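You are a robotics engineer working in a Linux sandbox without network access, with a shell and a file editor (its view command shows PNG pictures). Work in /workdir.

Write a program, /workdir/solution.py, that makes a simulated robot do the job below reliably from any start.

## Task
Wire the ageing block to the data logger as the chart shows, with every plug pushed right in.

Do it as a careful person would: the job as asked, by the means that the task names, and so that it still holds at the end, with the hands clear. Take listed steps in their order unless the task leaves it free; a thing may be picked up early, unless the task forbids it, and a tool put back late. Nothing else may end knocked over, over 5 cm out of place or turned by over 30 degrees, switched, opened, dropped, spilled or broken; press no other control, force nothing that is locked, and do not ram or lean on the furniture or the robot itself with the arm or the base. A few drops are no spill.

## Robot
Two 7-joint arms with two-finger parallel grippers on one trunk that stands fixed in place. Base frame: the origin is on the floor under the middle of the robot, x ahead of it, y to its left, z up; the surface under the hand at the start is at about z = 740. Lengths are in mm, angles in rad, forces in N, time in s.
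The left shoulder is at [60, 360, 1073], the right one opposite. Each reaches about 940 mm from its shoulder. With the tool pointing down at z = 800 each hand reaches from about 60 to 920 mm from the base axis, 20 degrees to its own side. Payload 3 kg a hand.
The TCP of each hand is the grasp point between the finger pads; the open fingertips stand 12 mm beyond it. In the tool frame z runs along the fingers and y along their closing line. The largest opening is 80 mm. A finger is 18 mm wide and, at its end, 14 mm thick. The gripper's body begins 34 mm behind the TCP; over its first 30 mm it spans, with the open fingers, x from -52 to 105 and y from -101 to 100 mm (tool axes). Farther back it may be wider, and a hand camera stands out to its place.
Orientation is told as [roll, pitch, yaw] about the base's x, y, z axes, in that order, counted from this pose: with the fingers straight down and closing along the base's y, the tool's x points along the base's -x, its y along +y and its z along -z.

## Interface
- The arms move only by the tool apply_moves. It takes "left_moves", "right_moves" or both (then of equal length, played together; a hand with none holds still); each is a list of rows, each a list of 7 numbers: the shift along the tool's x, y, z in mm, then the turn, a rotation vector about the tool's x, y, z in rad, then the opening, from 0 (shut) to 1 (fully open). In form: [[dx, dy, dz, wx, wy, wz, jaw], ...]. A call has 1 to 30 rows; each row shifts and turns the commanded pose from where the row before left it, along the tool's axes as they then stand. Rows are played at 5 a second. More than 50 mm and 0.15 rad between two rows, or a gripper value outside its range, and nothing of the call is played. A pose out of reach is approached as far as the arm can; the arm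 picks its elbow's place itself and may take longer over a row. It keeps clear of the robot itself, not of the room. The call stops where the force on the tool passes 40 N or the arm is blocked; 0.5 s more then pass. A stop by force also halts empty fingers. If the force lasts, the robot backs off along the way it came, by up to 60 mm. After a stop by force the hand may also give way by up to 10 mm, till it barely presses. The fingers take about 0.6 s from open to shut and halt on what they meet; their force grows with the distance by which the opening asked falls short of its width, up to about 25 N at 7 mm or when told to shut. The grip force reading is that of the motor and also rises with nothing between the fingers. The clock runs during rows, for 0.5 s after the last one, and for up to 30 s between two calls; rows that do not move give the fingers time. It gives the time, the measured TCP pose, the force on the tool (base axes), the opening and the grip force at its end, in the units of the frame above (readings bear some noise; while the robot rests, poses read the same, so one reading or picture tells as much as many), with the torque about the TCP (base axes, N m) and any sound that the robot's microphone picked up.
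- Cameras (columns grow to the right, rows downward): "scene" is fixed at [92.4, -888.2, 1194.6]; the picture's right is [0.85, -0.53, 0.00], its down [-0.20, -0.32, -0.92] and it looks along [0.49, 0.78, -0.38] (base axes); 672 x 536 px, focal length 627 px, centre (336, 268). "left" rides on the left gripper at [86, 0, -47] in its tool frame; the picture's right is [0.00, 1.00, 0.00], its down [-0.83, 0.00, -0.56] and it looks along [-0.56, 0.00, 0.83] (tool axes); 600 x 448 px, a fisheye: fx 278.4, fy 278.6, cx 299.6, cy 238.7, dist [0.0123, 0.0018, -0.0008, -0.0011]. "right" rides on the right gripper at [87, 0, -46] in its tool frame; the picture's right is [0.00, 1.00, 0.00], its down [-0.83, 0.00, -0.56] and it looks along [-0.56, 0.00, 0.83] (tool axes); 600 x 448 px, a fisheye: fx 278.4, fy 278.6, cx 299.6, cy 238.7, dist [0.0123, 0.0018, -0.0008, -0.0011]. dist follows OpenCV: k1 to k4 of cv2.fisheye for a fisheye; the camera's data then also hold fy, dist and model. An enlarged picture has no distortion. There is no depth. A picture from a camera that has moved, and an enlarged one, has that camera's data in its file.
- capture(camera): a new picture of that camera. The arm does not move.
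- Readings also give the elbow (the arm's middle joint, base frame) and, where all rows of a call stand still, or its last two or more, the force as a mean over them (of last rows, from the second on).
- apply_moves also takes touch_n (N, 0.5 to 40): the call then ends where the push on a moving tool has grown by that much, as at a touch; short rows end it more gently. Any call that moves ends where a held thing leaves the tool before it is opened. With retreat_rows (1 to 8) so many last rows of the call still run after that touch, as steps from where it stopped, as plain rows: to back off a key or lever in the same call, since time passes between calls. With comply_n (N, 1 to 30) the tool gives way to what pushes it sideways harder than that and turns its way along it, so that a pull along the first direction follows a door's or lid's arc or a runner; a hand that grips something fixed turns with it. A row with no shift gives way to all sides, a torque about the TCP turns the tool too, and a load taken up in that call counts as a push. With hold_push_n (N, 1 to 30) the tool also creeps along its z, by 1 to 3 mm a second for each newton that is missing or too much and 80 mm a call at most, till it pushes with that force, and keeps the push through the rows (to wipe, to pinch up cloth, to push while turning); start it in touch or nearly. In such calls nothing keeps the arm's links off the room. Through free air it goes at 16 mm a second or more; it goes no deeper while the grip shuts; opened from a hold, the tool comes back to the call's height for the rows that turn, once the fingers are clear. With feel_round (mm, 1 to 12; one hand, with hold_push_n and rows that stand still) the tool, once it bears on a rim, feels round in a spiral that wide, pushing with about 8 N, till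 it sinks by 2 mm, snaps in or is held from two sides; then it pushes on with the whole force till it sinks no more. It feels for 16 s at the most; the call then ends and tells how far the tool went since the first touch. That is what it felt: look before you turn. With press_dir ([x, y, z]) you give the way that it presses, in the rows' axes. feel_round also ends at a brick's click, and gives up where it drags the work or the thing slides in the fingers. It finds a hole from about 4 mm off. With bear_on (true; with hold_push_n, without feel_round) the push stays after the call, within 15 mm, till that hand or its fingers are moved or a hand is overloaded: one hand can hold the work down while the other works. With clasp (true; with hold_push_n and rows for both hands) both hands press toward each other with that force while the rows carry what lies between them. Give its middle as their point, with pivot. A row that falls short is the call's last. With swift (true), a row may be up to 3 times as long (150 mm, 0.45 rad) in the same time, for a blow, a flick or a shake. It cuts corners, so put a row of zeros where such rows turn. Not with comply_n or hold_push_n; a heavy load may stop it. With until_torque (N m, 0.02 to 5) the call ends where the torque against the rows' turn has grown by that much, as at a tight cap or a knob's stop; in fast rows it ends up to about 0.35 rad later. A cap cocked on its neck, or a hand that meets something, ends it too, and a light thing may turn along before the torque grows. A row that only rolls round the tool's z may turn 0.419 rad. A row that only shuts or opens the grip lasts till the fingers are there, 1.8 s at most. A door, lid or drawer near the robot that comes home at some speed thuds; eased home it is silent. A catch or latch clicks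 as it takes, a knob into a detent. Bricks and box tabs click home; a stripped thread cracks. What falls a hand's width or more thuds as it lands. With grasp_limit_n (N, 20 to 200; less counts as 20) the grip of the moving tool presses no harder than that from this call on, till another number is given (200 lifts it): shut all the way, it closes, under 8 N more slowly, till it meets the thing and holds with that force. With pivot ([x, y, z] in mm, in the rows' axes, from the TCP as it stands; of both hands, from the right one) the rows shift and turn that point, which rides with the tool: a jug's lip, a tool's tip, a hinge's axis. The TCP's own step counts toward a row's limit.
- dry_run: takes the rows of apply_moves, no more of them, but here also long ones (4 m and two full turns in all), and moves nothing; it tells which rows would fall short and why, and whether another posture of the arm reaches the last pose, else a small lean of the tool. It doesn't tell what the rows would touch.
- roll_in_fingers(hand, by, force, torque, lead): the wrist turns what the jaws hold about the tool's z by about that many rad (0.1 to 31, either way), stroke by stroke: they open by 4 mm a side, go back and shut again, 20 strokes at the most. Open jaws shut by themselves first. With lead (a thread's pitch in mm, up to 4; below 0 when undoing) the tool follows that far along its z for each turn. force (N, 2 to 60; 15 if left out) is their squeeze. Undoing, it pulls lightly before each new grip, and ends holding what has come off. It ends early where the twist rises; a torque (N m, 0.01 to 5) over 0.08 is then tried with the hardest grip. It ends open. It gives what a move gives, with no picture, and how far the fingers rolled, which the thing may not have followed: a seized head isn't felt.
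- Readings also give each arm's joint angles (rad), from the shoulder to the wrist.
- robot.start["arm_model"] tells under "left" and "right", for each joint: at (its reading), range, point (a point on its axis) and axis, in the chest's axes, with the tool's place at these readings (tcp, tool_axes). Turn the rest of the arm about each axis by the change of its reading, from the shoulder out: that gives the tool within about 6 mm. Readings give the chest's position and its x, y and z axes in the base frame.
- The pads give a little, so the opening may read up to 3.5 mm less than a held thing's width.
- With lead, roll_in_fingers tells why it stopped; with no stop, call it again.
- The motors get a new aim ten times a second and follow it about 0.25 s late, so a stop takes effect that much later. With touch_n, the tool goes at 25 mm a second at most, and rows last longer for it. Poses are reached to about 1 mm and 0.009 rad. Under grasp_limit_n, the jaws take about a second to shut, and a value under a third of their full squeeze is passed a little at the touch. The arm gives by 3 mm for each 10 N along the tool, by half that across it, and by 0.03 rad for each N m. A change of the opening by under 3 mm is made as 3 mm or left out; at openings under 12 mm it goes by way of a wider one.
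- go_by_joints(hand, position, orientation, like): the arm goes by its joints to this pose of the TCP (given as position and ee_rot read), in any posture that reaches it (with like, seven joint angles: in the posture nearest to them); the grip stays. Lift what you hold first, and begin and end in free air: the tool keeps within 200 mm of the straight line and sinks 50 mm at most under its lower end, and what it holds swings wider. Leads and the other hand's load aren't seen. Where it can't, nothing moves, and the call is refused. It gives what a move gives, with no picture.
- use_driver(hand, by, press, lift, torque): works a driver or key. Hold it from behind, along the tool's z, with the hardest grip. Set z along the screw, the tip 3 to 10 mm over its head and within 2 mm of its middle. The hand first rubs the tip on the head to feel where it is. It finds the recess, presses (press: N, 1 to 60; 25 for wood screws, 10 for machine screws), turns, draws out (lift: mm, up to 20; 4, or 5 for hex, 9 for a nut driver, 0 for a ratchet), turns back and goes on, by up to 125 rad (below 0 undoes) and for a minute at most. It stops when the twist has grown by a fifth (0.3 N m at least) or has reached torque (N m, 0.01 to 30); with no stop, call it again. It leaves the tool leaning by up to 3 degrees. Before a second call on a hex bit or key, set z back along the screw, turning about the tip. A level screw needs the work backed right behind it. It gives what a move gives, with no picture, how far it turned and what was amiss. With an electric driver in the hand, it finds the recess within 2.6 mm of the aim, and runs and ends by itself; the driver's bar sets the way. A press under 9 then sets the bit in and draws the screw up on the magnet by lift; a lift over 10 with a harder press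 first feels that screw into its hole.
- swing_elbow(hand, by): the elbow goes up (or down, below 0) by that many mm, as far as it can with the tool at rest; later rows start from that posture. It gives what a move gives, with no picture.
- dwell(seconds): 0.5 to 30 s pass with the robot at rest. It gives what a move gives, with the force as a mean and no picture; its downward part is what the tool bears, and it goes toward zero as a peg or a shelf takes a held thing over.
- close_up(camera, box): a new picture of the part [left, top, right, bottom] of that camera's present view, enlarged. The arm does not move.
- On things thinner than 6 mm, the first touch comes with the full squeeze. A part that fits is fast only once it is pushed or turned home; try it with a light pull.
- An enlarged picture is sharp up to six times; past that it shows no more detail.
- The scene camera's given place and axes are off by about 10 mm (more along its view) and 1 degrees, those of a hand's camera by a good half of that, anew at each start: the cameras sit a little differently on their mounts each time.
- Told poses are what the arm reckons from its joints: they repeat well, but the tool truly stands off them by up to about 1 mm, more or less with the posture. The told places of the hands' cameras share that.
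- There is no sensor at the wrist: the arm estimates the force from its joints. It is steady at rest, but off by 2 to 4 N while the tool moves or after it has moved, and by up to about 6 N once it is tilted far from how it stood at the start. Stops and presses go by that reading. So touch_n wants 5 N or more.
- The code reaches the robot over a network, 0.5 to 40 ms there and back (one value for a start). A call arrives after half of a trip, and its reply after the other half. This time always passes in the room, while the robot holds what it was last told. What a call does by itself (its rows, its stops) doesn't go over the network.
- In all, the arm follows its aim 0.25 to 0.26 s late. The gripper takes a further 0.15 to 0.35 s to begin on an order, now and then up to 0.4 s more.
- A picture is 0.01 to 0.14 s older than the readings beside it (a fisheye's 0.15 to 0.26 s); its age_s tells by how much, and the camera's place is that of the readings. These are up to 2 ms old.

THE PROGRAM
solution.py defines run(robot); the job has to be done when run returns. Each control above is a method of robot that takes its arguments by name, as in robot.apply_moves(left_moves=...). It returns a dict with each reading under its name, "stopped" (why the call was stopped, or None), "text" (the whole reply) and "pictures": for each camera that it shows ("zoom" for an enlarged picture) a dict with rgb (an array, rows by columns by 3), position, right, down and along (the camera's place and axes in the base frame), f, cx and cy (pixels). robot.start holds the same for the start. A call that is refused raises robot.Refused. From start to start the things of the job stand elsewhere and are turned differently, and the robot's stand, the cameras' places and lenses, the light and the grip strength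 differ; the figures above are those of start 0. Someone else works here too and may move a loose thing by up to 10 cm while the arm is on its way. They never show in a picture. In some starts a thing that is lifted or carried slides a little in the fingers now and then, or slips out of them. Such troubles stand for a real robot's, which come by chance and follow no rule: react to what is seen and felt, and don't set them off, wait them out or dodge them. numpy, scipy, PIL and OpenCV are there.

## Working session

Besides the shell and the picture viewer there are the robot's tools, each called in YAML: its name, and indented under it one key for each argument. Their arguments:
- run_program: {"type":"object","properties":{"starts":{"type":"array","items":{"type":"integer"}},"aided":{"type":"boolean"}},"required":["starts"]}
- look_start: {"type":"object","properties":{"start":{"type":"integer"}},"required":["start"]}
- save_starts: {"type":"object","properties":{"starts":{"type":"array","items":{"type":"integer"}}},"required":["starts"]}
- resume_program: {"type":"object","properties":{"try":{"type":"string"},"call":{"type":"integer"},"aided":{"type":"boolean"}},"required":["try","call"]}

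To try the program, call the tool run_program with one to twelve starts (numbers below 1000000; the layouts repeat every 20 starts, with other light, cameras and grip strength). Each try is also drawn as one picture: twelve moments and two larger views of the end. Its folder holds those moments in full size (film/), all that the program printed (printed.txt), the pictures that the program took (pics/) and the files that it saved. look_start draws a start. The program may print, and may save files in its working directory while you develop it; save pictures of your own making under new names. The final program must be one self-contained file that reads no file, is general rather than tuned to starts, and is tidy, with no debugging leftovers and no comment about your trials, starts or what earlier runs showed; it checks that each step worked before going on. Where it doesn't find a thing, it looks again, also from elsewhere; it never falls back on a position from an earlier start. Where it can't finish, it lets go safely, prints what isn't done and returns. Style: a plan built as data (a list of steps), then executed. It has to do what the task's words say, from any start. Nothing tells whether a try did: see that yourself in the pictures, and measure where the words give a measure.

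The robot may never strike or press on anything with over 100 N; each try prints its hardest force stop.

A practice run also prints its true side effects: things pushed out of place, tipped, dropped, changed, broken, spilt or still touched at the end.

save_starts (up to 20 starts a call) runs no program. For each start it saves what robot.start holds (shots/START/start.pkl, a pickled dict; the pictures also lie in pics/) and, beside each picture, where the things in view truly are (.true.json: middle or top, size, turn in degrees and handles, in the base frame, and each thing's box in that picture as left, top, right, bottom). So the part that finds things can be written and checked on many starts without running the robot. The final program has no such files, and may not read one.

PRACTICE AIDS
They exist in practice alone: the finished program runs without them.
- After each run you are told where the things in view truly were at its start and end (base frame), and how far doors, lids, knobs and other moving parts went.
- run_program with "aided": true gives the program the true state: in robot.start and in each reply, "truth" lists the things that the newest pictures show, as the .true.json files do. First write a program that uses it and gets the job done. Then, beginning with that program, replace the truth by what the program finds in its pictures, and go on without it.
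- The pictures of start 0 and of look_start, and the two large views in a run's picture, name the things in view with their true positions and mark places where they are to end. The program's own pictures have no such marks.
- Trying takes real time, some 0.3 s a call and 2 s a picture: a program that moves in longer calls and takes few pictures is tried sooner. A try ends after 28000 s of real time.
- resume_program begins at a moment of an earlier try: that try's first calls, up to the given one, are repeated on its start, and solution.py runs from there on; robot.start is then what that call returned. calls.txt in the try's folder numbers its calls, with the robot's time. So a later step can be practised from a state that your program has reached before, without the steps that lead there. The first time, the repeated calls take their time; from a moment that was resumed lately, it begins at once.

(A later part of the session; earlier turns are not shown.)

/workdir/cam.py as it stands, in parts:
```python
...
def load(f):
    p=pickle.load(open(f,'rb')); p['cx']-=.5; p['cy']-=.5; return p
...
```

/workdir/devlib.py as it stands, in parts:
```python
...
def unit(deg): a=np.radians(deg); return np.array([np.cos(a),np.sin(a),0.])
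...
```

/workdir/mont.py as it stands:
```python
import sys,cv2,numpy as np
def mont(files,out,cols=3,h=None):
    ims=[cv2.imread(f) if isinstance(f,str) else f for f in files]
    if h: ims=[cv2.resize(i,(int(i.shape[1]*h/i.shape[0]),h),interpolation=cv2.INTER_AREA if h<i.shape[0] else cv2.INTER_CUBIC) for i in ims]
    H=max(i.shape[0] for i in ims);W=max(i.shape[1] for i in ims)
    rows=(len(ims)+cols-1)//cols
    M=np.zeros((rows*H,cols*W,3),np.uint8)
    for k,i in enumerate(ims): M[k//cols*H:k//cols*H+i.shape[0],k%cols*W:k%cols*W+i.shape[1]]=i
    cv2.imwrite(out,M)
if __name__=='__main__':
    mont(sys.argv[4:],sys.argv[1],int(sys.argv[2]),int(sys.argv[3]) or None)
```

run_program:
  starts: [10,11,12,13,14,15,16,17,18,19]
  aided: true

```text
start 10: the program ran to its end; ended at 23 s after 23 calls; force stops 0; side effects: none; picture: runs/009_start10/film.png
truly, at the start (base frame, mm): red lead middle [432.0, -389.0, 742.0]; red plug middle [560.0, -343.0, 746.0], turned -71.0 degrees; red plug middle [577.0, -390.0, 746.0], turned -71.0 degrees; yellow lead middle [397.0, 279.0, 743.0]; yellow plug middle [503.0, 371.0, 746.0], turned -58.0 degrees; yellow plug middle [529.0, 328.0, 747.0], turned -58.0 degrees; green lead middle [393.0, 29.0, 742.0]; green plug middle [474.0, -86.0, 746.0], turned -155.0 degrees; green plug middle [429.0, -107.0, 746.0], turned -155.0 degrees; blue lead middle [426.0, 273.0, 745.0]; blue plug middle [568.0, 276.0, 746.0], turned -93.0 degrees; blue plug middle [558.0, 225.0, 746.0], turned -96.0 degrees; black lead middle [354.0, -451.0, 740.0]; black plug middle [495.0, -440.0, 746.0], turned -96.0 degrees; black plug middle [490.0, -490.0, 746.0], turned -96.0 degrees; ageing block middle [640.0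, 47.0, 800.0], turned -94.0 degrees
truly, at the end (base frame, mm): red lead middle [432.0, -389.0, 742.0]; red plug middle [560.0, -343.0, 746.0], turned -71.0 degrees; red plug middle [577.0, -390.0, 746.0], turned -71.0 degrees; yellow lead middle [397.0, 279.0, 743.0]; yellow plug middle [503.0, 371.0, 746.0], turned -58.0 degrees; yellow plug middle [529.0, 328.0, 747.0], turned -58.0 degrees; green lead middle [393.0, 29.0, 742.0]; green plug middle [474.0, -86.0, 746.0], turned -155.0 degrees; green plug middle [429.0, -107.0, 746.0], turned -155.0 degrees; blue lead middle [426.0, 273.0, 745.0]; blue plug middle [568.0, 276.0, 746.0], turned -93.0 degrees; blue plug middle [558.0, 225.0, 746.0], turned -96.0 degrees; black plug middle [495.0, -440.0, 746.0], turned -96.0 degrees; black plug middle [490.0, -490.0, 746.0], turned -96.0 degrees; ageing block middle [640.0, 47.0, 800.0], turned -94.0 degrees; data logger middle [624.0, -185.0, 790.0], turned -92.0 degrees

start 11: the program ran to its end; ended at 21 s after 23 calls; force stops 0; side effects: none; picture: runs/009_start11/film.png
truly, at the start (base frame, mm): red lead middle [533.0, -304.0, 742.0]; red plug middle [664.0, -251.0, 746.0], turned -78.0 degrees; red plug middle [675.0, -300.0, 746.0], turned -78.0 degrees; yellow lead middle [763.0, 317.0, 743.0]; yellow plug middle [906.0, 301.0, 746.0], turned -102.0 degrees; yellow plug middle [886.0, 255.0, 746.0], turned -104.0 degrees; green lead middle [625.0, -10.0, 742.0]; green plug middle [670.0, -144.0, 746.0], turned -172.0 degrees; green plug middle [620.0, -151.0, 746.0], turned -172.0 degrees; blue lead middle [626.0, 270.0, 742.0]; blue plug middle [761.0, 315.0, 746.0], turned -84.0 degrees; blue plug middle [766.0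, 264.0, 746.0], turned -83.0 degrees; black lead middle [731.0, -522.0, 742.0]; black plug middle [833.0, -424.0, 746.0], turned -56.0 degrees; black plug middle [860.0, -465.0, 746.0], turned -56.0 degrees; ageing block middle [770.0, 96.0, 800.0], turned -92.0 degrees
truly, at the end (base frame, mm): red lead middle [533.0, -304.0, 742.0]; red plug middle [664.0, -251.0, 746.0], turned -78.0 degrees; red plug middle [675.0, -300.0, 746.0], turned -78.0 degrees; yellow lead middle [763.0, 317.0, 743.0]; yellow plug middle [906.0, 301.0, 746.0], turned -102.0 degrees; yellow plug middle [886.0, 255.0, 746.0], turned -104.0 degrees; green lead middle [625.0, -10.0, 742.0]; green plug middle [670.0, -144.0, 746.0], turned -172.0 degrees; green plug middle [620.0, -151.0, 746.0], turned -172.0 degrees; blue lead middle [626.0, 270.0, 742.0]; blue plug middle [761.0, 315.0, 746.0], turned -84.0 degrees; blue plug middle [766.0, 264.0, 746.0], turned -83.0 degrees; black lead middle [731.0, -522.0, 742.0]; black plug middle [833.0, -424.0, 746.0], turned -56.0 degrees; black plug middle [860.0, -465.0, 746.0], turned -56.0 degrees; ageing block middle [770.0, 96.0, 800.0], turned -92.0 degrees

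start 12: the program ran to its end; ended at 23 s after 23 calls; force stops 0; side effects: none; picture: runs/009_start12/film.png
truly, at the start (base frame, mm): red lead middle [413.0, -392.0, 742.0]; red plug middle [521.0, -302.0, 746.0], turned -60.0 degrees; red plug middle [546.0, -345.0, 746.0], turned -60.0 degrees; yellow lead middle [587.0, 338.0, 742.0]; yellow plug middle [727.0, 348.0, 746.0], turned -96.0 degrees; yellow plug middle [722.0, 298.0, 746.0], turned -96.0 degrees; green lead middle [420.0, -48.0, 742.0]; green plug middle [468.0, -181.0, 746.0], turned -170.0 degrees; green plug middle [419.0, -190.0, 746.0], turned -170.0 degrees; blue lead middle [361.0, 188.0, 741.0]; blue plug middle [499.0, 215.0, 746.0], turned -89.0 degrees; blue plug middle [500.0, 165.0, 746.0], turned -89.0 degrees; black lead middle [603.0, -401.0, 742.0]; black plug middle [742.0, -376.0, 746.0], turned -90.0 degrees; black plug middle [742.0, -426.0, 746.0], turned -90.0 degrees; wiring chart middle [831.0, 30.0, 936.0], turned -91.0 degrees
truly, at the end (base frame, mm): red lead middle [413.0, -392.0, 742.0]; red plug middle [521.0, -302.0, 746.0], turned -60.0 degrees; red plug middle [546.0, -345.0, 746.0], turned -60.0 degrees; yellow lead middle [587.0, 338.0, 742.0]; yellow plug middle [727.0, 348.0, 746.0], turned -96.0 degrees; yellow plug middle [722.0, 298.0, 746.0], turned -96.0 degrees; green lead middle [420.0, -48.0, 742.0]; green plug middle [468.0, -181.0, 746.0], turned -170.0 degrees; green plug middle [419.0, -190.0, 746.0], turned -170.0 degrees; blue lead middle [361.0, 188.0, 741.0]; blue plug middle [499.0, 215.0, 746.0], turned -89.0 degrees; blue plug middle [500.0, 165.0, 746.0], turned -89.0 degrees; black lead middle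 [603.0, -401.0, 742.0]; ageing block middle [621.0, 56.0, 800.0], turned -84.0 degrees; data logger middle [664.0, -193.0, 790.0], turned -93.0 degrees; wiring chart middle [831.0, 30.0, 936.0], turned -91.0 degrees

start 13: the program ran to its end; ended at 21 s after 23 calls; force stops 0; side effects: none; picture: runs/009_start13/film.png
truly, at the start (base frame, mm): red lead middle [487.0, -306.0, 742.0]; red plug middle [629.0, -305.0, 746.0], turned -100.0 degrees; red plug middle [620.0, -355.0, 746.0], turned -100.0 degrees; yellow lead middle [521.0, 243.0, 742.0]; yellow plug middle [652.0, 295.0, 746.0], turned -79.0 degrees; yellow plug middle [662.0, 246.0, 746.0], turned -79.0 degrees; green lead middle [562.0, -113.0, 742.0]; green plug middle [555.0, -254.0, 746.0], turned 167.0 degrees; green plug middle [506.0, -242.0, 746.0], turned 167.0 degrees; blue lead middle [689.0, 139.0, 742.0]; blue plug middle [823.0, 184.0, 746.0], turned -81.0 degrees; blue plug middle [830.0, 135.0, 746.0], turned -81.0 degrees; black lead middle [497.0, -457.0, 742.0]; black plug middle [637.0, -474.0, 746.0], turned -107.0 degrees; black plug middle [622.0, -522.0, 746.0], turned -107.0 degrees; ageing block middle [780.0, -11.0, 800.0], turned -92.0 degrees
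truly, at the end (base frame, mm): red lead middle [487.0, -306.0, 742.0]; red plug middle [629.0, -305.0, 746.0], turned -100.0 degrees; red plug middle [620.0, -355.0, 746.0], turned -100.0 degrees; yellow lead middle [521.0, 243.0, 742.0]; yellow plug middle [652.0, 295.0, 746.0], turned -79.0 degrees; yellow plug middle [662.0, 246.0, 746.0], turned -79.0 degrees; green lead middle [562.0, -113.0, 742.0]; green plug middle [555.0, -254.0, 746.0], turned 167.0 degrees; green plug middle [506.0, -242.0, 746.0], turned 167.0 degrees; blue lead middle [689.0, 139.0, 742.0]; blue plug middle [823.0, 184.0, 746.0], turned -81.0 degrees; blue plug middle [830.0, 135.0, 746.0], turned -81.0 degrees; black lead middle [497.0, -457.0, 742.0]; black plug middle [637.0, -474.0, 746.0], turned -107.0 degrees; black plug middle [622.0, -522.0, 746.0], turned -107.0 degrees; ageing block middle [780.0, -11.0, 800.0], turned -92.0 degrees

start 14: the program ran to its end; ended at 21 s after 23 calls; force stops 0; side effects: none; picture: runs/009_start14/film.png
truly, at the start (base frame, mm): red lead middle [373.0, -272.0, 742.0]; red plug middle [510.0, -310.0, 746.0], turned -116.0 degrees; red plug middle [488.0, -355.0, 746.0], turned -116.0 degrees; yellow lead middle [571.0, 376.0, 742.0]; yellow plug middle [712.0, 377.0, 746.0], turned -100.0 degrees; yellow plug middle [704.0, 328.0, 746.0], turned -100.0 degrees; green lead middle [463.0, -103.0, 742.0]; green plug middle [480.0, -243.0, 746.0], turned 177.0 degrees; green plug middle [430.0, -240.0, 746.0], turned 177.0 degrees; blue lead middle [343.0, 75.0, 742.0]; blue plug middle [449.0, 168.0, 746.0], turned -58.0 degrees; blue plug middle [475.0, 126.0, 746.0], turned -59.0 degrees; black lead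 middle [419.0, -508.0, 742.0]; black plug middle [548.0, -449.0, 746.0], turned -75.0 degrees; black plug middle [560.0, -498.0, 746.0], turned -76.0 degrees; ageing block middle [633.0, 47.0, 800.0], turned -98.0 degrees
truly, at the end (base frame, mm): red lead middle [373.0, -272.0, 742.0]; red plug middle [510.0, -310.0, 746.0], turned -116.0 degrees; red plug middle [488.0, -355.0, 746.0], turned -116.0 degrees; yellow lead middle [571.0, 376.0, 742.0]; yellow plug middle [712.0, 377.0, 746.0], turned -100.0 degrees; yellow plug middle [704.0, 328.0, 746.0], turned -100.0 degrees; green lead middle [463.0, -103.0, 742.0]; green plug middle [480.0, -243.0, 746.0], turned 177.0 degrees; green plug middle [430.0, -240.0, 746.0], turned 177.0 degrees; blue lead middle [343.0, 75.0, 742.0]; blue plug middle [449.0, 168.0, 746.0], turned -58.0 degrees; blue plug middle [475.0, 126.0, 746.0], turned -59.0 degrees; black lead middle [419.0, -508.0, 742.0]; black plug middle [548.0, -449.0, 746.0], turned -75.0 degrees; black plug middle [560.0, -498.0, 746.0], turned -76.0 degrees; ageing block middle [633.0, 47.0, 800.0], turned -98.0 degrees

start 15: the program ran to its end; ended at 24 s after 23 calls; force stops 0; side effects: none; picture: runs/009_start15/film.png
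truly, at the start (base frame, mm): red lead middle [463.0, -378.0, 741.0]; red plug middle [593.0, -324.0, 746.0], turned -77.0 degrees; red plug middle [604.0, -372.0, 746.0], turned -77.0 degrees; yellow lead middle [658.0, 250.0, 742.0]; yellow plug middle [782.0, 306.0, 746.0], turned -67.0 degrees; yellow plug middle [801.0, 260.0, 746.0], turned -67.0 degrees; green lead middle [440.0, -90.0, 740.0]; green plug middle [532.0, -197.0, 746.0], turned -149.0 degrees; green plug middle [489.0, -222.0, 746.0], turned -149.0 degrees; blue lead middle [477.0, 100.0, 742.0]; blue plug middle [582.0, 194.0, 746.0], turned -59.0 degrees; blue plug middle [609.0, 152.0, 746.0], turned -59.0 degrees; black lead middle [718.0, -494.0, 742.0]; black plug middle [814.0, -390.0, 746.0], turned -53.0 degrees; black plug middle [844.0, -430.0, 746.0], turned -53.0 degrees; ageing block middle [762.0, 47.0, 800.0], turned -77.0 degrees
truly, at the end (base frame, mm): red lead middle [463.0, -378.0, 741.0]; red plug middle [593.0, -324.0, 746.0], turned -77.0 degrees; red plug middle [604.0, -372.0, 746.0], turned -77.0 degrees; yellow lead middle [658.0, 250.0, 742.0]; yellow plug middle [782.0, 306.0, 746.0], turned -67.0 degrees; yellow plug middle [801.0, 260.0, 746.0], turned -67.0 degrees; green lead middle [440.0, -90.0, 740.0]; green plug middle [532.0, -197.0, 746.0], turned -149.0 degrees; green plug middle [489.0, -222.0, 746.0], turned -149.0 degrees; blue lead middle [477.0, 100.0, 742.0]; blue plug middle [582.0, 194.0, 746.0], turned -59.0 degrees; blue plug middle [609.0, 152.0, 746.0], turned -59.0 degrees; black lead middle [718.0, -494.0, 742.0]; black plug middle [814.0, -390.0, 746.0], turned -53.0 degrees; black plug middle [844.0, -430.0, 746.0], turned -53.0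 degrees; ageing block middle [762.0, 47.0, 800.0], turned -77.0 degrees

start 16: the program ran to its end; ended at 22 s after 23 calls; force stops 0; side effects: none; picture: runs/009_start16/film.png
truly, at the start (base frame, mm): red lead middle [334.0, -247.0, 742.0]; red plug middle [467.0, -200.0, 746.0], turned -81.0 degrees; red plug middle [475.0, -249.0, 746.0], turned -81.0 degrees; yellow lead middle [512.0, 455.0, 742.0]; yellow plug middle [653.0, 458.0, 746.0], turned -99.0 degrees; yellow plug middle [645.0, 408.0, 746.0], turned -99.0 degrees; green lead middle [417.0, 178.0, 742.0]; green plug middle [431.0, 37.0, 746.0], turned 175.0 degrees; green plug middle [381.0, 41.0, 746.0], turned 175.0 degrees; blue lead middle [567.0, 317.0, 742.0]; blue plug middle [702.0, 359.0, 746.0], turned -83.0 degrees; blue plug middle [708.0, 310.0, 746.0], turned -83.0 degrees; black lead middle [428.0, -330.0, 742.0]; black plug middle [566.0, -361.0, 746.0], turned -113.0 degrees; black plug middle [546.0, -407.0, 746.0], turned -113.0 degrees; ageing block middle [602.0, 143.0, 800.0], turned -85.0 degrees
truly, at the end (base frame, mm): red lead middle [334.0, -247.0, 742.0]; red plug middle [467.0, -200.0, 746.0], turned -81.0 degrees; red plug middle [475.0, -249.0, 746.0], turned -81.0 degrees; yellow lead middle [512.0, 455.0, 742.0]; yellow plug middle [653.0, 458.0, 746.0], turned -99.0 degrees; yellow plug middle [645.0, 408.0, 746.0], turned -99.0 degrees; green lead middle [417.0, 178.0, 742.0]; green plug middle [431.0, 37.0, 746.0], turned 175.0 degrees; green plug middle [381.0, 41.0, 746.0], turned 175.0 degrees; blue lead middle [567.0, 317.0, 742.0]; blue plug middle [702.0, 359.0, 746.0], turned -83.0 degrees; blue plug middle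 [708.0, 310.0, 746.0], turned -83.0 degrees; black lead middle [428.0, -330.0, 742.0]; black plug middle [566.0, -361.0, 746.0], turned -113.0 degrees; black plug middle [546.0, -407.0, 746.0], turned -113.0 degrees; ageing block middle [602.0, 143.0, 800.0], turned -85.0 degrees

start 17: the program ran to its end; ended at 20 s after 23 calls; force stops 0; side effects: none; picture: runs/009_start17/film.png
truly, at the start (base frame, mm): red lead middle [576.0, -195.0, 742.0]; red plug middle [717.0, -188.0, 746.0], turned -98.0 degrees; red plug middle [710.0, -238.0, 746.0], turned -98.0 degrees; yellow lead middle [765.0, 473.0, 742.0]; yellow plug middle [891.0, 527.0, 746.0], turned -71.0 degrees; yellow plug middle [908.0, 480.0, 746.0], turned -71.0 degrees; green lead middle [626.0, 179.0, 742.0]; green plug middle [609.0, 39.0, 746.0], turned 163.0 degrees; green plug middle [561.0, 54.0, 746.0], turned 163.0 degrees; blue lead middle [578.0, 342.0, 742.0]; blue plug middle [699.0, 416.0, 746.0], turned -69.0 degrees; blue plug middle [717.0, 370.0, 746.0], turned -69.0 degrees; black lead middle [613.0, -308.0, 742.0]; black plug middle [751.0, -339.0, 746.0], turned -113.0 degrees; black plug middle [731.0, -385.0, 746.0], turned -113.0 degrees; data logger middle [752.0, -28.0, 790.0], turned -98.0 degrees
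truly, at the end (base frame, mm): red lead middle [576.0, -195.0, 742.0]; red plug middle [717.0, -188.0, 746.0], turned -98.0 degrees; red plug middle [710.0, -238.0, 746.0], turned -98.0 degrees; yellow lead middle [765.0, 473.0, 742.0]; yellow plug middle [891.0, 527.0, 746.0], turned -71.0 degrees; yellow plug middle [908.0, 480.0, 746.0], turned -71.0 degrees; green lead middle [626.0, 179.0, 742.0]; green plug middle [609.0, 39.0, 746.0], turned 163.0 degrees; green plug middle [561.0, 54.0, 746.0], turned 163.0 degrees; blue lead middle [578.0, 342.0, 742.0]; blue plug middle [699.0, 416.0, 746.0], turned -69.0 degrees; blue plug middle [717.0, 370.0, 746.0], turned -69.0 degrees; black lead middle [613.0, -308.0, 742.0]; black plug middle [751.0, -339.0, 746.0], turned -113.0 degrees; black plug middle [731.0, -385.0, 746.0], turned -113.0 degrees; data logger middle [752.0, -28.0, 790.0], turned -98.0 degrees

start 18: the program ran to its end; ended at 24 s after 23 calls; force stops 0; side effects: none; picture: runs/009_start18/film.png
truly, at the start (base frame, mm): red lead middle [331.0, -262.0, 742.0]; red plug middle [469.0, -289.0, 746.0], turned -111.0 degrees; red plug middle [451.0, -335.0, 746.0], turned -111.0 degrees; yellow lead middle [534.0, 306.0, 742.0]; yellow plug middle [655.0, 324.0, 746.0], turned -67.0 degrees; yellow plug middle [674.0, 278.0, 746.0], turned -67.0 degrees; green lead middle [426.0, -2.0, 742.0]; green plug middle [459.0, -139.0, 746.0], turned -177.0 degrees; green plug middle [409.0, -142.0, 746.0], turned -177.0 degrees; blue lead middle [394.0, 249.0, 742.0]; blue plug middle [532.0, 279.0, 746.0], turned -88.0 degrees; blue plug middle [534.0, 229.0, 746.0], turned -88.0 degrees; black lead middle [544.0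, -373.0, 742.0]; black plug middle [665.0, -300.0, 746.0], turned -69.0 degrees; black plug middle [683.0, -347.0, 746.0], turned -69.0 degrees; ageing block middle [553.0, 91.0, 800.0], turned -87.0 degrees
truly, at the end (base frame, mm): red lead middle [331.0, -262.0, 742.0]; red plug middle [469.0, -289.0, 746.0], turned -111.0 degrees; red plug middle [451.0, -335.0, 746.0], turned -111.0 degrees; yellow lead middle [534.0, 306.0, 742.0]; yellow plug middle [655.0, 324.0, 746.0], turned -67.0 degrees; yellow plug middle [674.0, 278.0, 746.0], turned -67.0 degrees; green lead middle [426.0, -2.0, 742.0]; green plug middle [459.0, -139.0, 746.0], turned -177.0 degrees; green plug middle [409.0, -142.0, 746.0], turned -177.0 degrees; blue lead middle [394.0, 249.0, 742.0]; blue plug middle [532.0, 279.0, 746.0], turned -88.0 degrees; blue plug middle [534.0, 229.0, 746.0], turned -88.0 degrees; black lead middle [544.0, -373.0, 742.0]; black plug middle [665.0, -300.0, 746.0], turned -69.0 degrees; black plug middle [683.0, -347.0, 746.0], turned -69.0 degrees; ageing block middle [553.0, 91.0, 800.0], turned -87.0 degrees

start 19: the program ran to its end; ended at 23 s after 23 calls; force stops 0; side effects: none; picture: runs/009_start19/film.png
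truly, at the start (base frame, mm): red lead middle [422.0, -350.0, 743.0]; red plug middle [563.0, -361.0, 746.0], turned -105.0 degrees; red plug middle [550.0, -410.0, 746.0], turned -105.0 degrees; yellow lead middle [372.0, 400.0, 742.0]; yellow plug middle [505.0, 353.0, 746.0], turned -120.0 degrees; yellow plug middle [481.0, 310.0, 746.0], turned -120.0 degrees; green lead middle [422.0, -141.0, 742.0]; green plug middle [464.0, -275.0, 746.0], turned -173.0 degrees; green plug middle [415.0, -282.0, 746.0], turned -173.0 degrees; blue lead middle [459.0, 250.0, 742.0]; blue plug middle [599.0, 269.0, 746.0], turned -93.0 degrees; blue plug middle [597.0, 219.0, 746.0], turned -93.0 degrees; black lead middle [548.0, -351.0, 742.0]; black plug middle [690.0, -351.0, 746.0], turned -100.0 degrees; black plug middle [681.0, -400.0, 746.0], turned -100.0 degrees; ageing block middle [677.0, 44.0, 800.0], turned -97.0 degrees
truly, at the end (base frame, mm): red lead middle [422.0, -350.0, 743.0]; red plug middle [563.0, -361.0, 746.0], turned -105.0 degrees; red plug middle [550.0, -410.0, 746.0], turned -105.0 degrees; yellow lead middle [372.0, 400.0, 742.0]; yellow plug middle [505.0, 353.0, 746.0], turned -120.0 degrees; yellow plug middle [481.0, 310.0, 746.0], turned -120.0 degrees; green lead middle [422.0, -141.0, 742.0]; green plug middle [464.0, -275.0, 746.0], turned -173.0 degrees; green plug middle [415.0, -282.0, 746.0], turned -173.0 degrees; blue lead middle [459.0, 250.0, 742.0]; blue plug middle [599.0, 269.0, 746.0], turned -93.0 degrees; blue plug middle [597.0, 219.0, 746.0], turned -93.0 degrees; black lead middle [548.0, -351.0, 742.0]; black plug middle [690.0, -351.0, 746.0], turned -100.0 degrees; black plug middle [681.0, -400.0, 746.0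], turned -100.0 degrees; ageing block middle [677.0, 44.0, 800.0], turned -97.0 degrees
```

```bash
cd /workdir; mkdir -p data; for i in $(seq 0 19); do ln -sfn $(ls -d $PWD/runs/00[89]_start$i) data/$i; done; python3 - <<'E'
import json,numpy as np
from devlib import unit
for i in range(20):
    T={t['name']:t for t in json.load(open(f'data/{i}/truth.json'))}
    B,L,C=T.get('ageing block'),T.get('data logger'),T.get('wiring chart')
    s=f"{i} "+' '.join(f"{k}{t['centre'][:2]}{t['yaw']+90:+.0f}" for k,t in zip('BLC',(B,L,C)) if t)
    if B and L:
        def pt(t,u,v): b=t['yaw']+90; return np.array([*t['centre'][:2],0])+unit(b)*u+unit(b+90)*v
        d=pt(B,-60,-105)-pt(L,-60,80); b=L['yaw']+90
        s+=f"  ch1: block corner proud {-d@unit(b):.0f} lateral {d@unit(b+90):.0f}"
        d=pt(L,-60,105)-pt(B,-60,-80); b=B['yaw']+90
        s+=f" | E: logger proud {-d@unit(b):.0f} lateral {-d@unit(b+90):.0f}  A-2 {np.linalg.norm(pt(B,-60,80)-pt(L,-60,40)):.0f}"
    print(s)
E
python3 mont.py v/m.png 4 360 data/{0,1,11,12}/r1z.png data/{0,1,11,12}/r2z.png data/{0,1,11,12}/l0.png data/{0,1,11,12}/r0.png
```

```text
0 B[654.0, 49.0]+1 L[701.0, -190.0]-11  ch1: block corner proud 69 lateral 30 | E: logger proud -66 lateral 45  A-2 273
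1 B[807.0, 50.0]+1 L[746.0, -190.0]-3  ch1: block corner proud -56 lateral 54 | E: logger proud 58 lateral 50  A-2 282
2 B[737.0, 106.0]+9 L[729.0, -152.0]-4  ch1: block corner proud -15 lateral 62 | E: logger proud 23 lateral 58  A-2 284
3 B[690.0, 104.0]-4 L[700.0, -142.0]-14  ch1: block corner proud 50 lateral 42 | E: logger proud -46 lateral 51  A-2 277
4 B[657.0, 105.0]+10 L[688.0, -139.0]-5  ch1: block corner proud 23 lateral 43 | E: logger proud -17 lateral 49  A-2 272
5 B[693.0, 152.0]-3 L[670.0, -93.0]-5  ch1: block corner proud -5 lateral 59 | E: logger proud 6 lateral 59  A-2 284
6 B[729.0, 148.0]+6 L[783.0, -95.0]+4  ch1: block corner proud 33 lateral 59 | E: logger proud -32 lateral 60  A-2 287
7 B[729.0, 155.0]-1 L[733.0, -93.0]-6  ch1: block corner proud 21 lateral 56 | E: logger proud -18 lateral 58  A-2 283
8 B[808.0, 150.0]+13 L[787.0, -101.0]+2  ch1: block corner proud -51 lateral 56 | E: logger proud 56 lateral 45  A-2 278
9 B[751.0, 95.0]+6 L[736.0, -138.0]+1  ch1: block corner proud -28 lateral 43 | E: logger proud 30 lateral 40  A-2 267
10 B[640.0, 47.0]-4 L[624.0, -185.0]-2 C[839.0, -122.0]+8  ch1: block corner proud -4 lateral 50 | E: logger proud 3 lateral 50  A-2 275
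11 B[770.0, 96.0]-2 L[827.0, -142.0]-2  ch1: block corner proud 65 lateral 51 | E: logger proud -65 lateral 51  A-2 283
12 B[621.0, 56.0]+6 L[664.0, -193.0]-3 C[831.0, 30.0]-1  ch1: block corner proud 39 lateral 53 | E: logger proud -34 lateral 59  A-2 284
13 B[780.0, -11.0]-2 L[757.0, -246.0]-4  ch1: block corner proud -10 lateral 49 | E: logger proud 11 lateral 49  A-2 274
14 B[633.0, 47.0]-8 L[641.0, -197.0]-6  ch1: block corner proud 37 lateral 59 | E: logger proud -38 lateral 58  A-2 286
15 B[762.0, 47.0]+13 L[730.0, -197.0]+1  ch1: block corner proud -59 lateral 48 | E: logger proud 63 lateral 35  A-2 270
16 B[602.0, 143.0]+5 L[582.0, -94.0]-3  ch1: block corner proud -23 lateral 45 | E: logger proud 25 lateral 42  A-2 269
17 B[803.0, 209.0]+2 L[752.0, -28.0]-8  ch1: block corner proud -37 lateral 48 | E: logger proud 40 lateral 41  A-2 270
18 B[553.0, 91.0]+3 L[615.0, -146.0]-2  ch1: block corner proud 61 lateral 45 | E: logger proud -59 lateral 50  A-2 280
19 B[677.0, 44.0]-7 L[645.0, -190.0]+0  ch1: block corner proud -20 lateral 57 | E: logger proud 16 lateral 59  A-2 284
```

View /workdir/v/m.png

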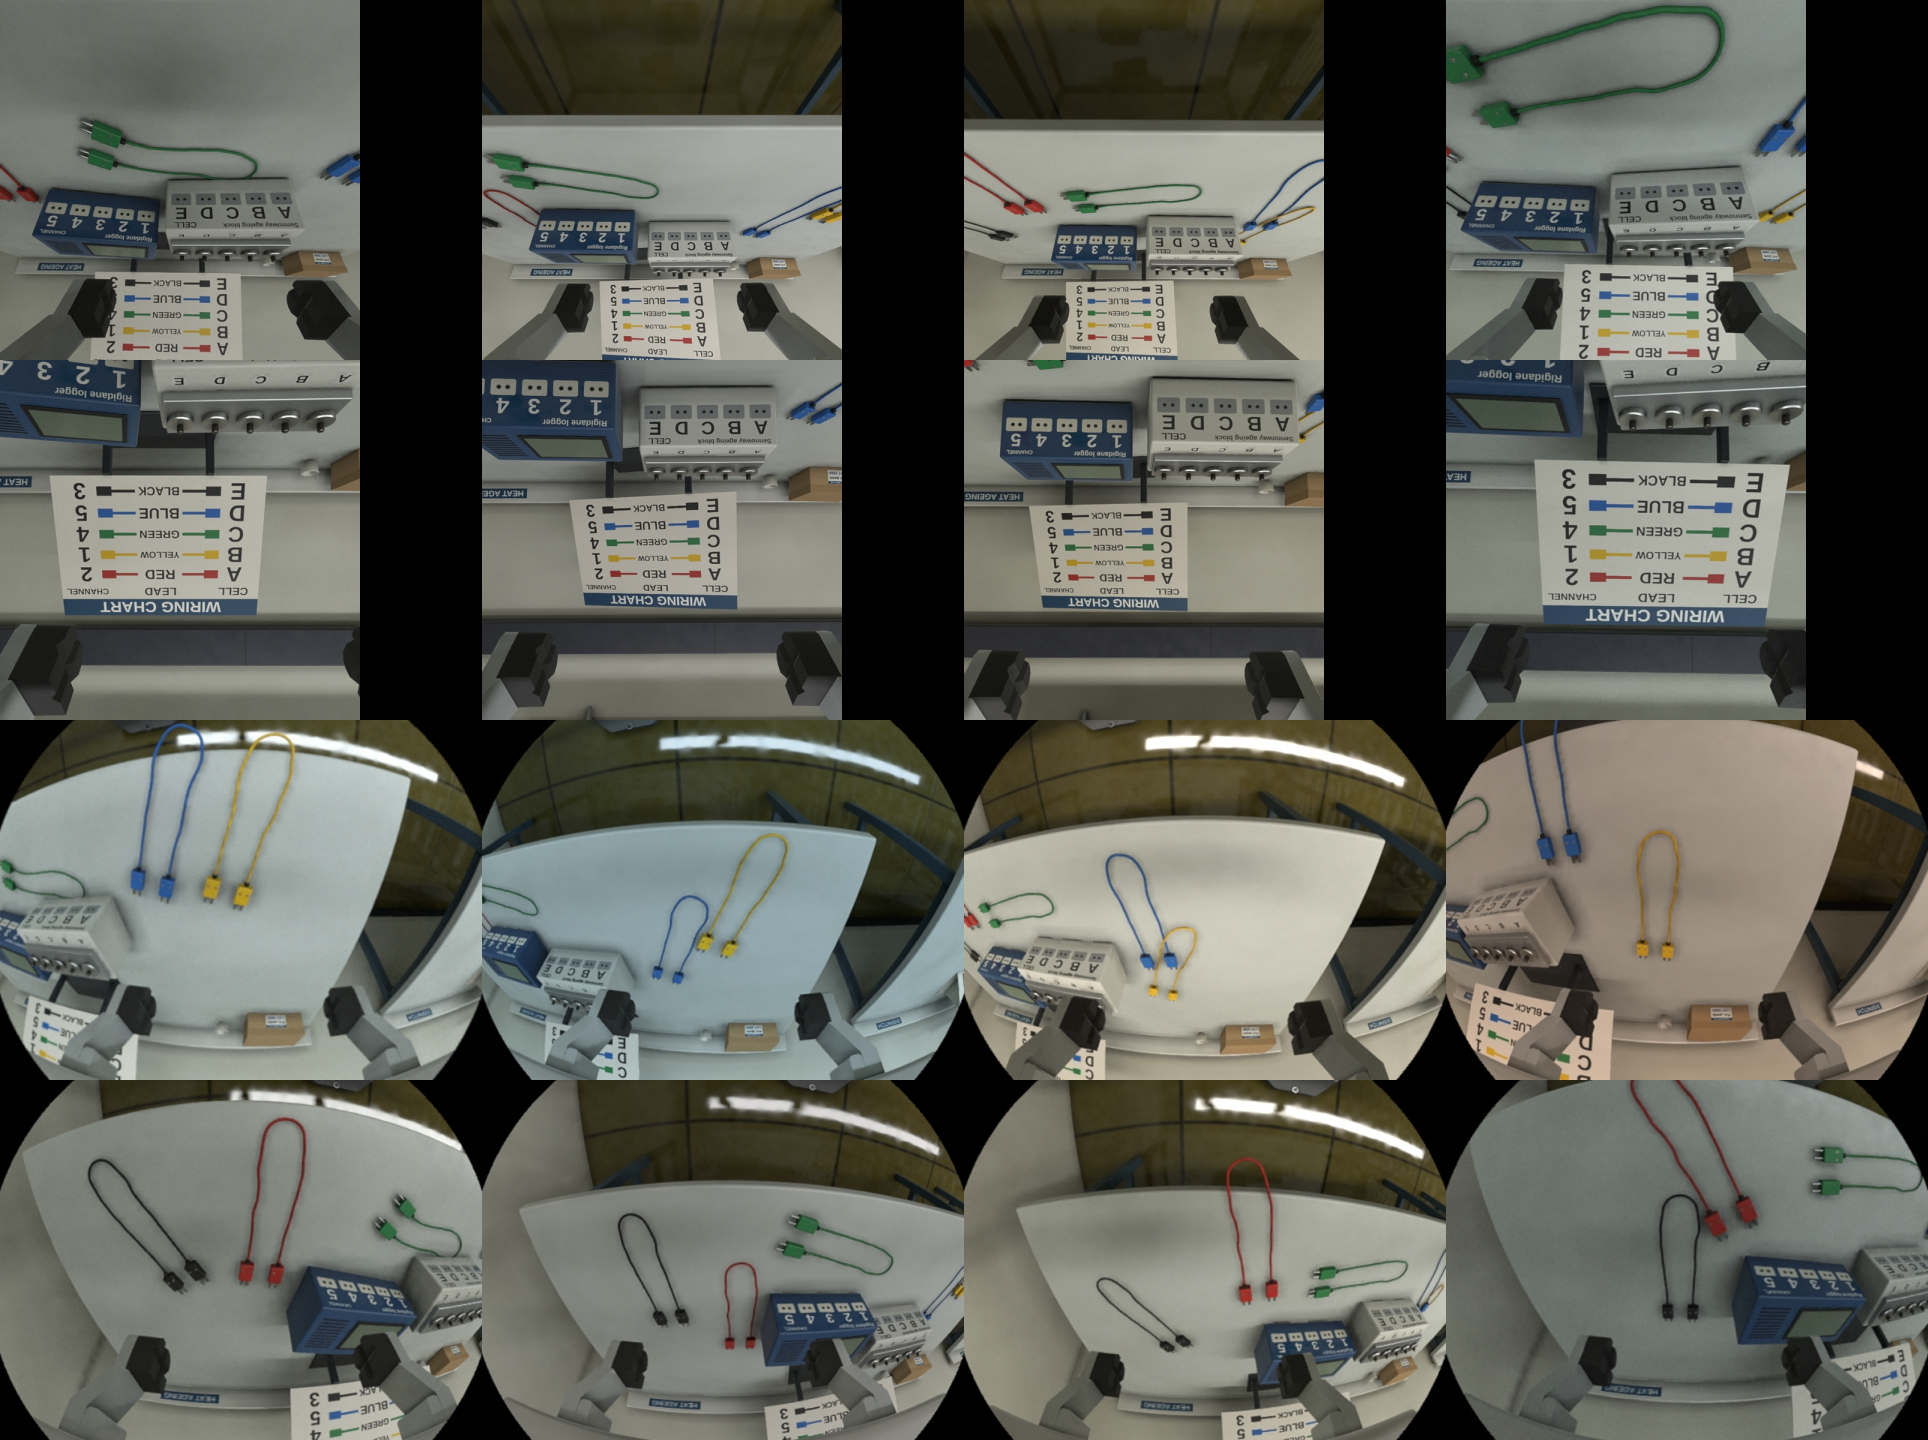

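```bash
cd /workdir
python3 - <<'E'
from cam import *
from mont import mont
from scipy.optimize import least_squares
from scipy.spatial.transform import Rotation as Rot
for i in (12,10):
    p=load(f'data/{i}/r2z.pkl'); im=p['rgb'].astype(float)
    mont([cv2.resize(p['rgb'][::-1,::-1,::-1],None,fx=1.6,fy=1.6,interpolation=cv2.INTER_CUBIC)],f'v/c{i}.png',1)
    print(p['rgb'].shape,p['f'],p['cx'],p['cy'])
mont(['v/c12.png','v/c10.png'],'v/m.png',2)
E
```

```text
(600, 600, 3) 472.2 298.4 291.9
(600, 600, 3) 472.2 298.4 291.9
```

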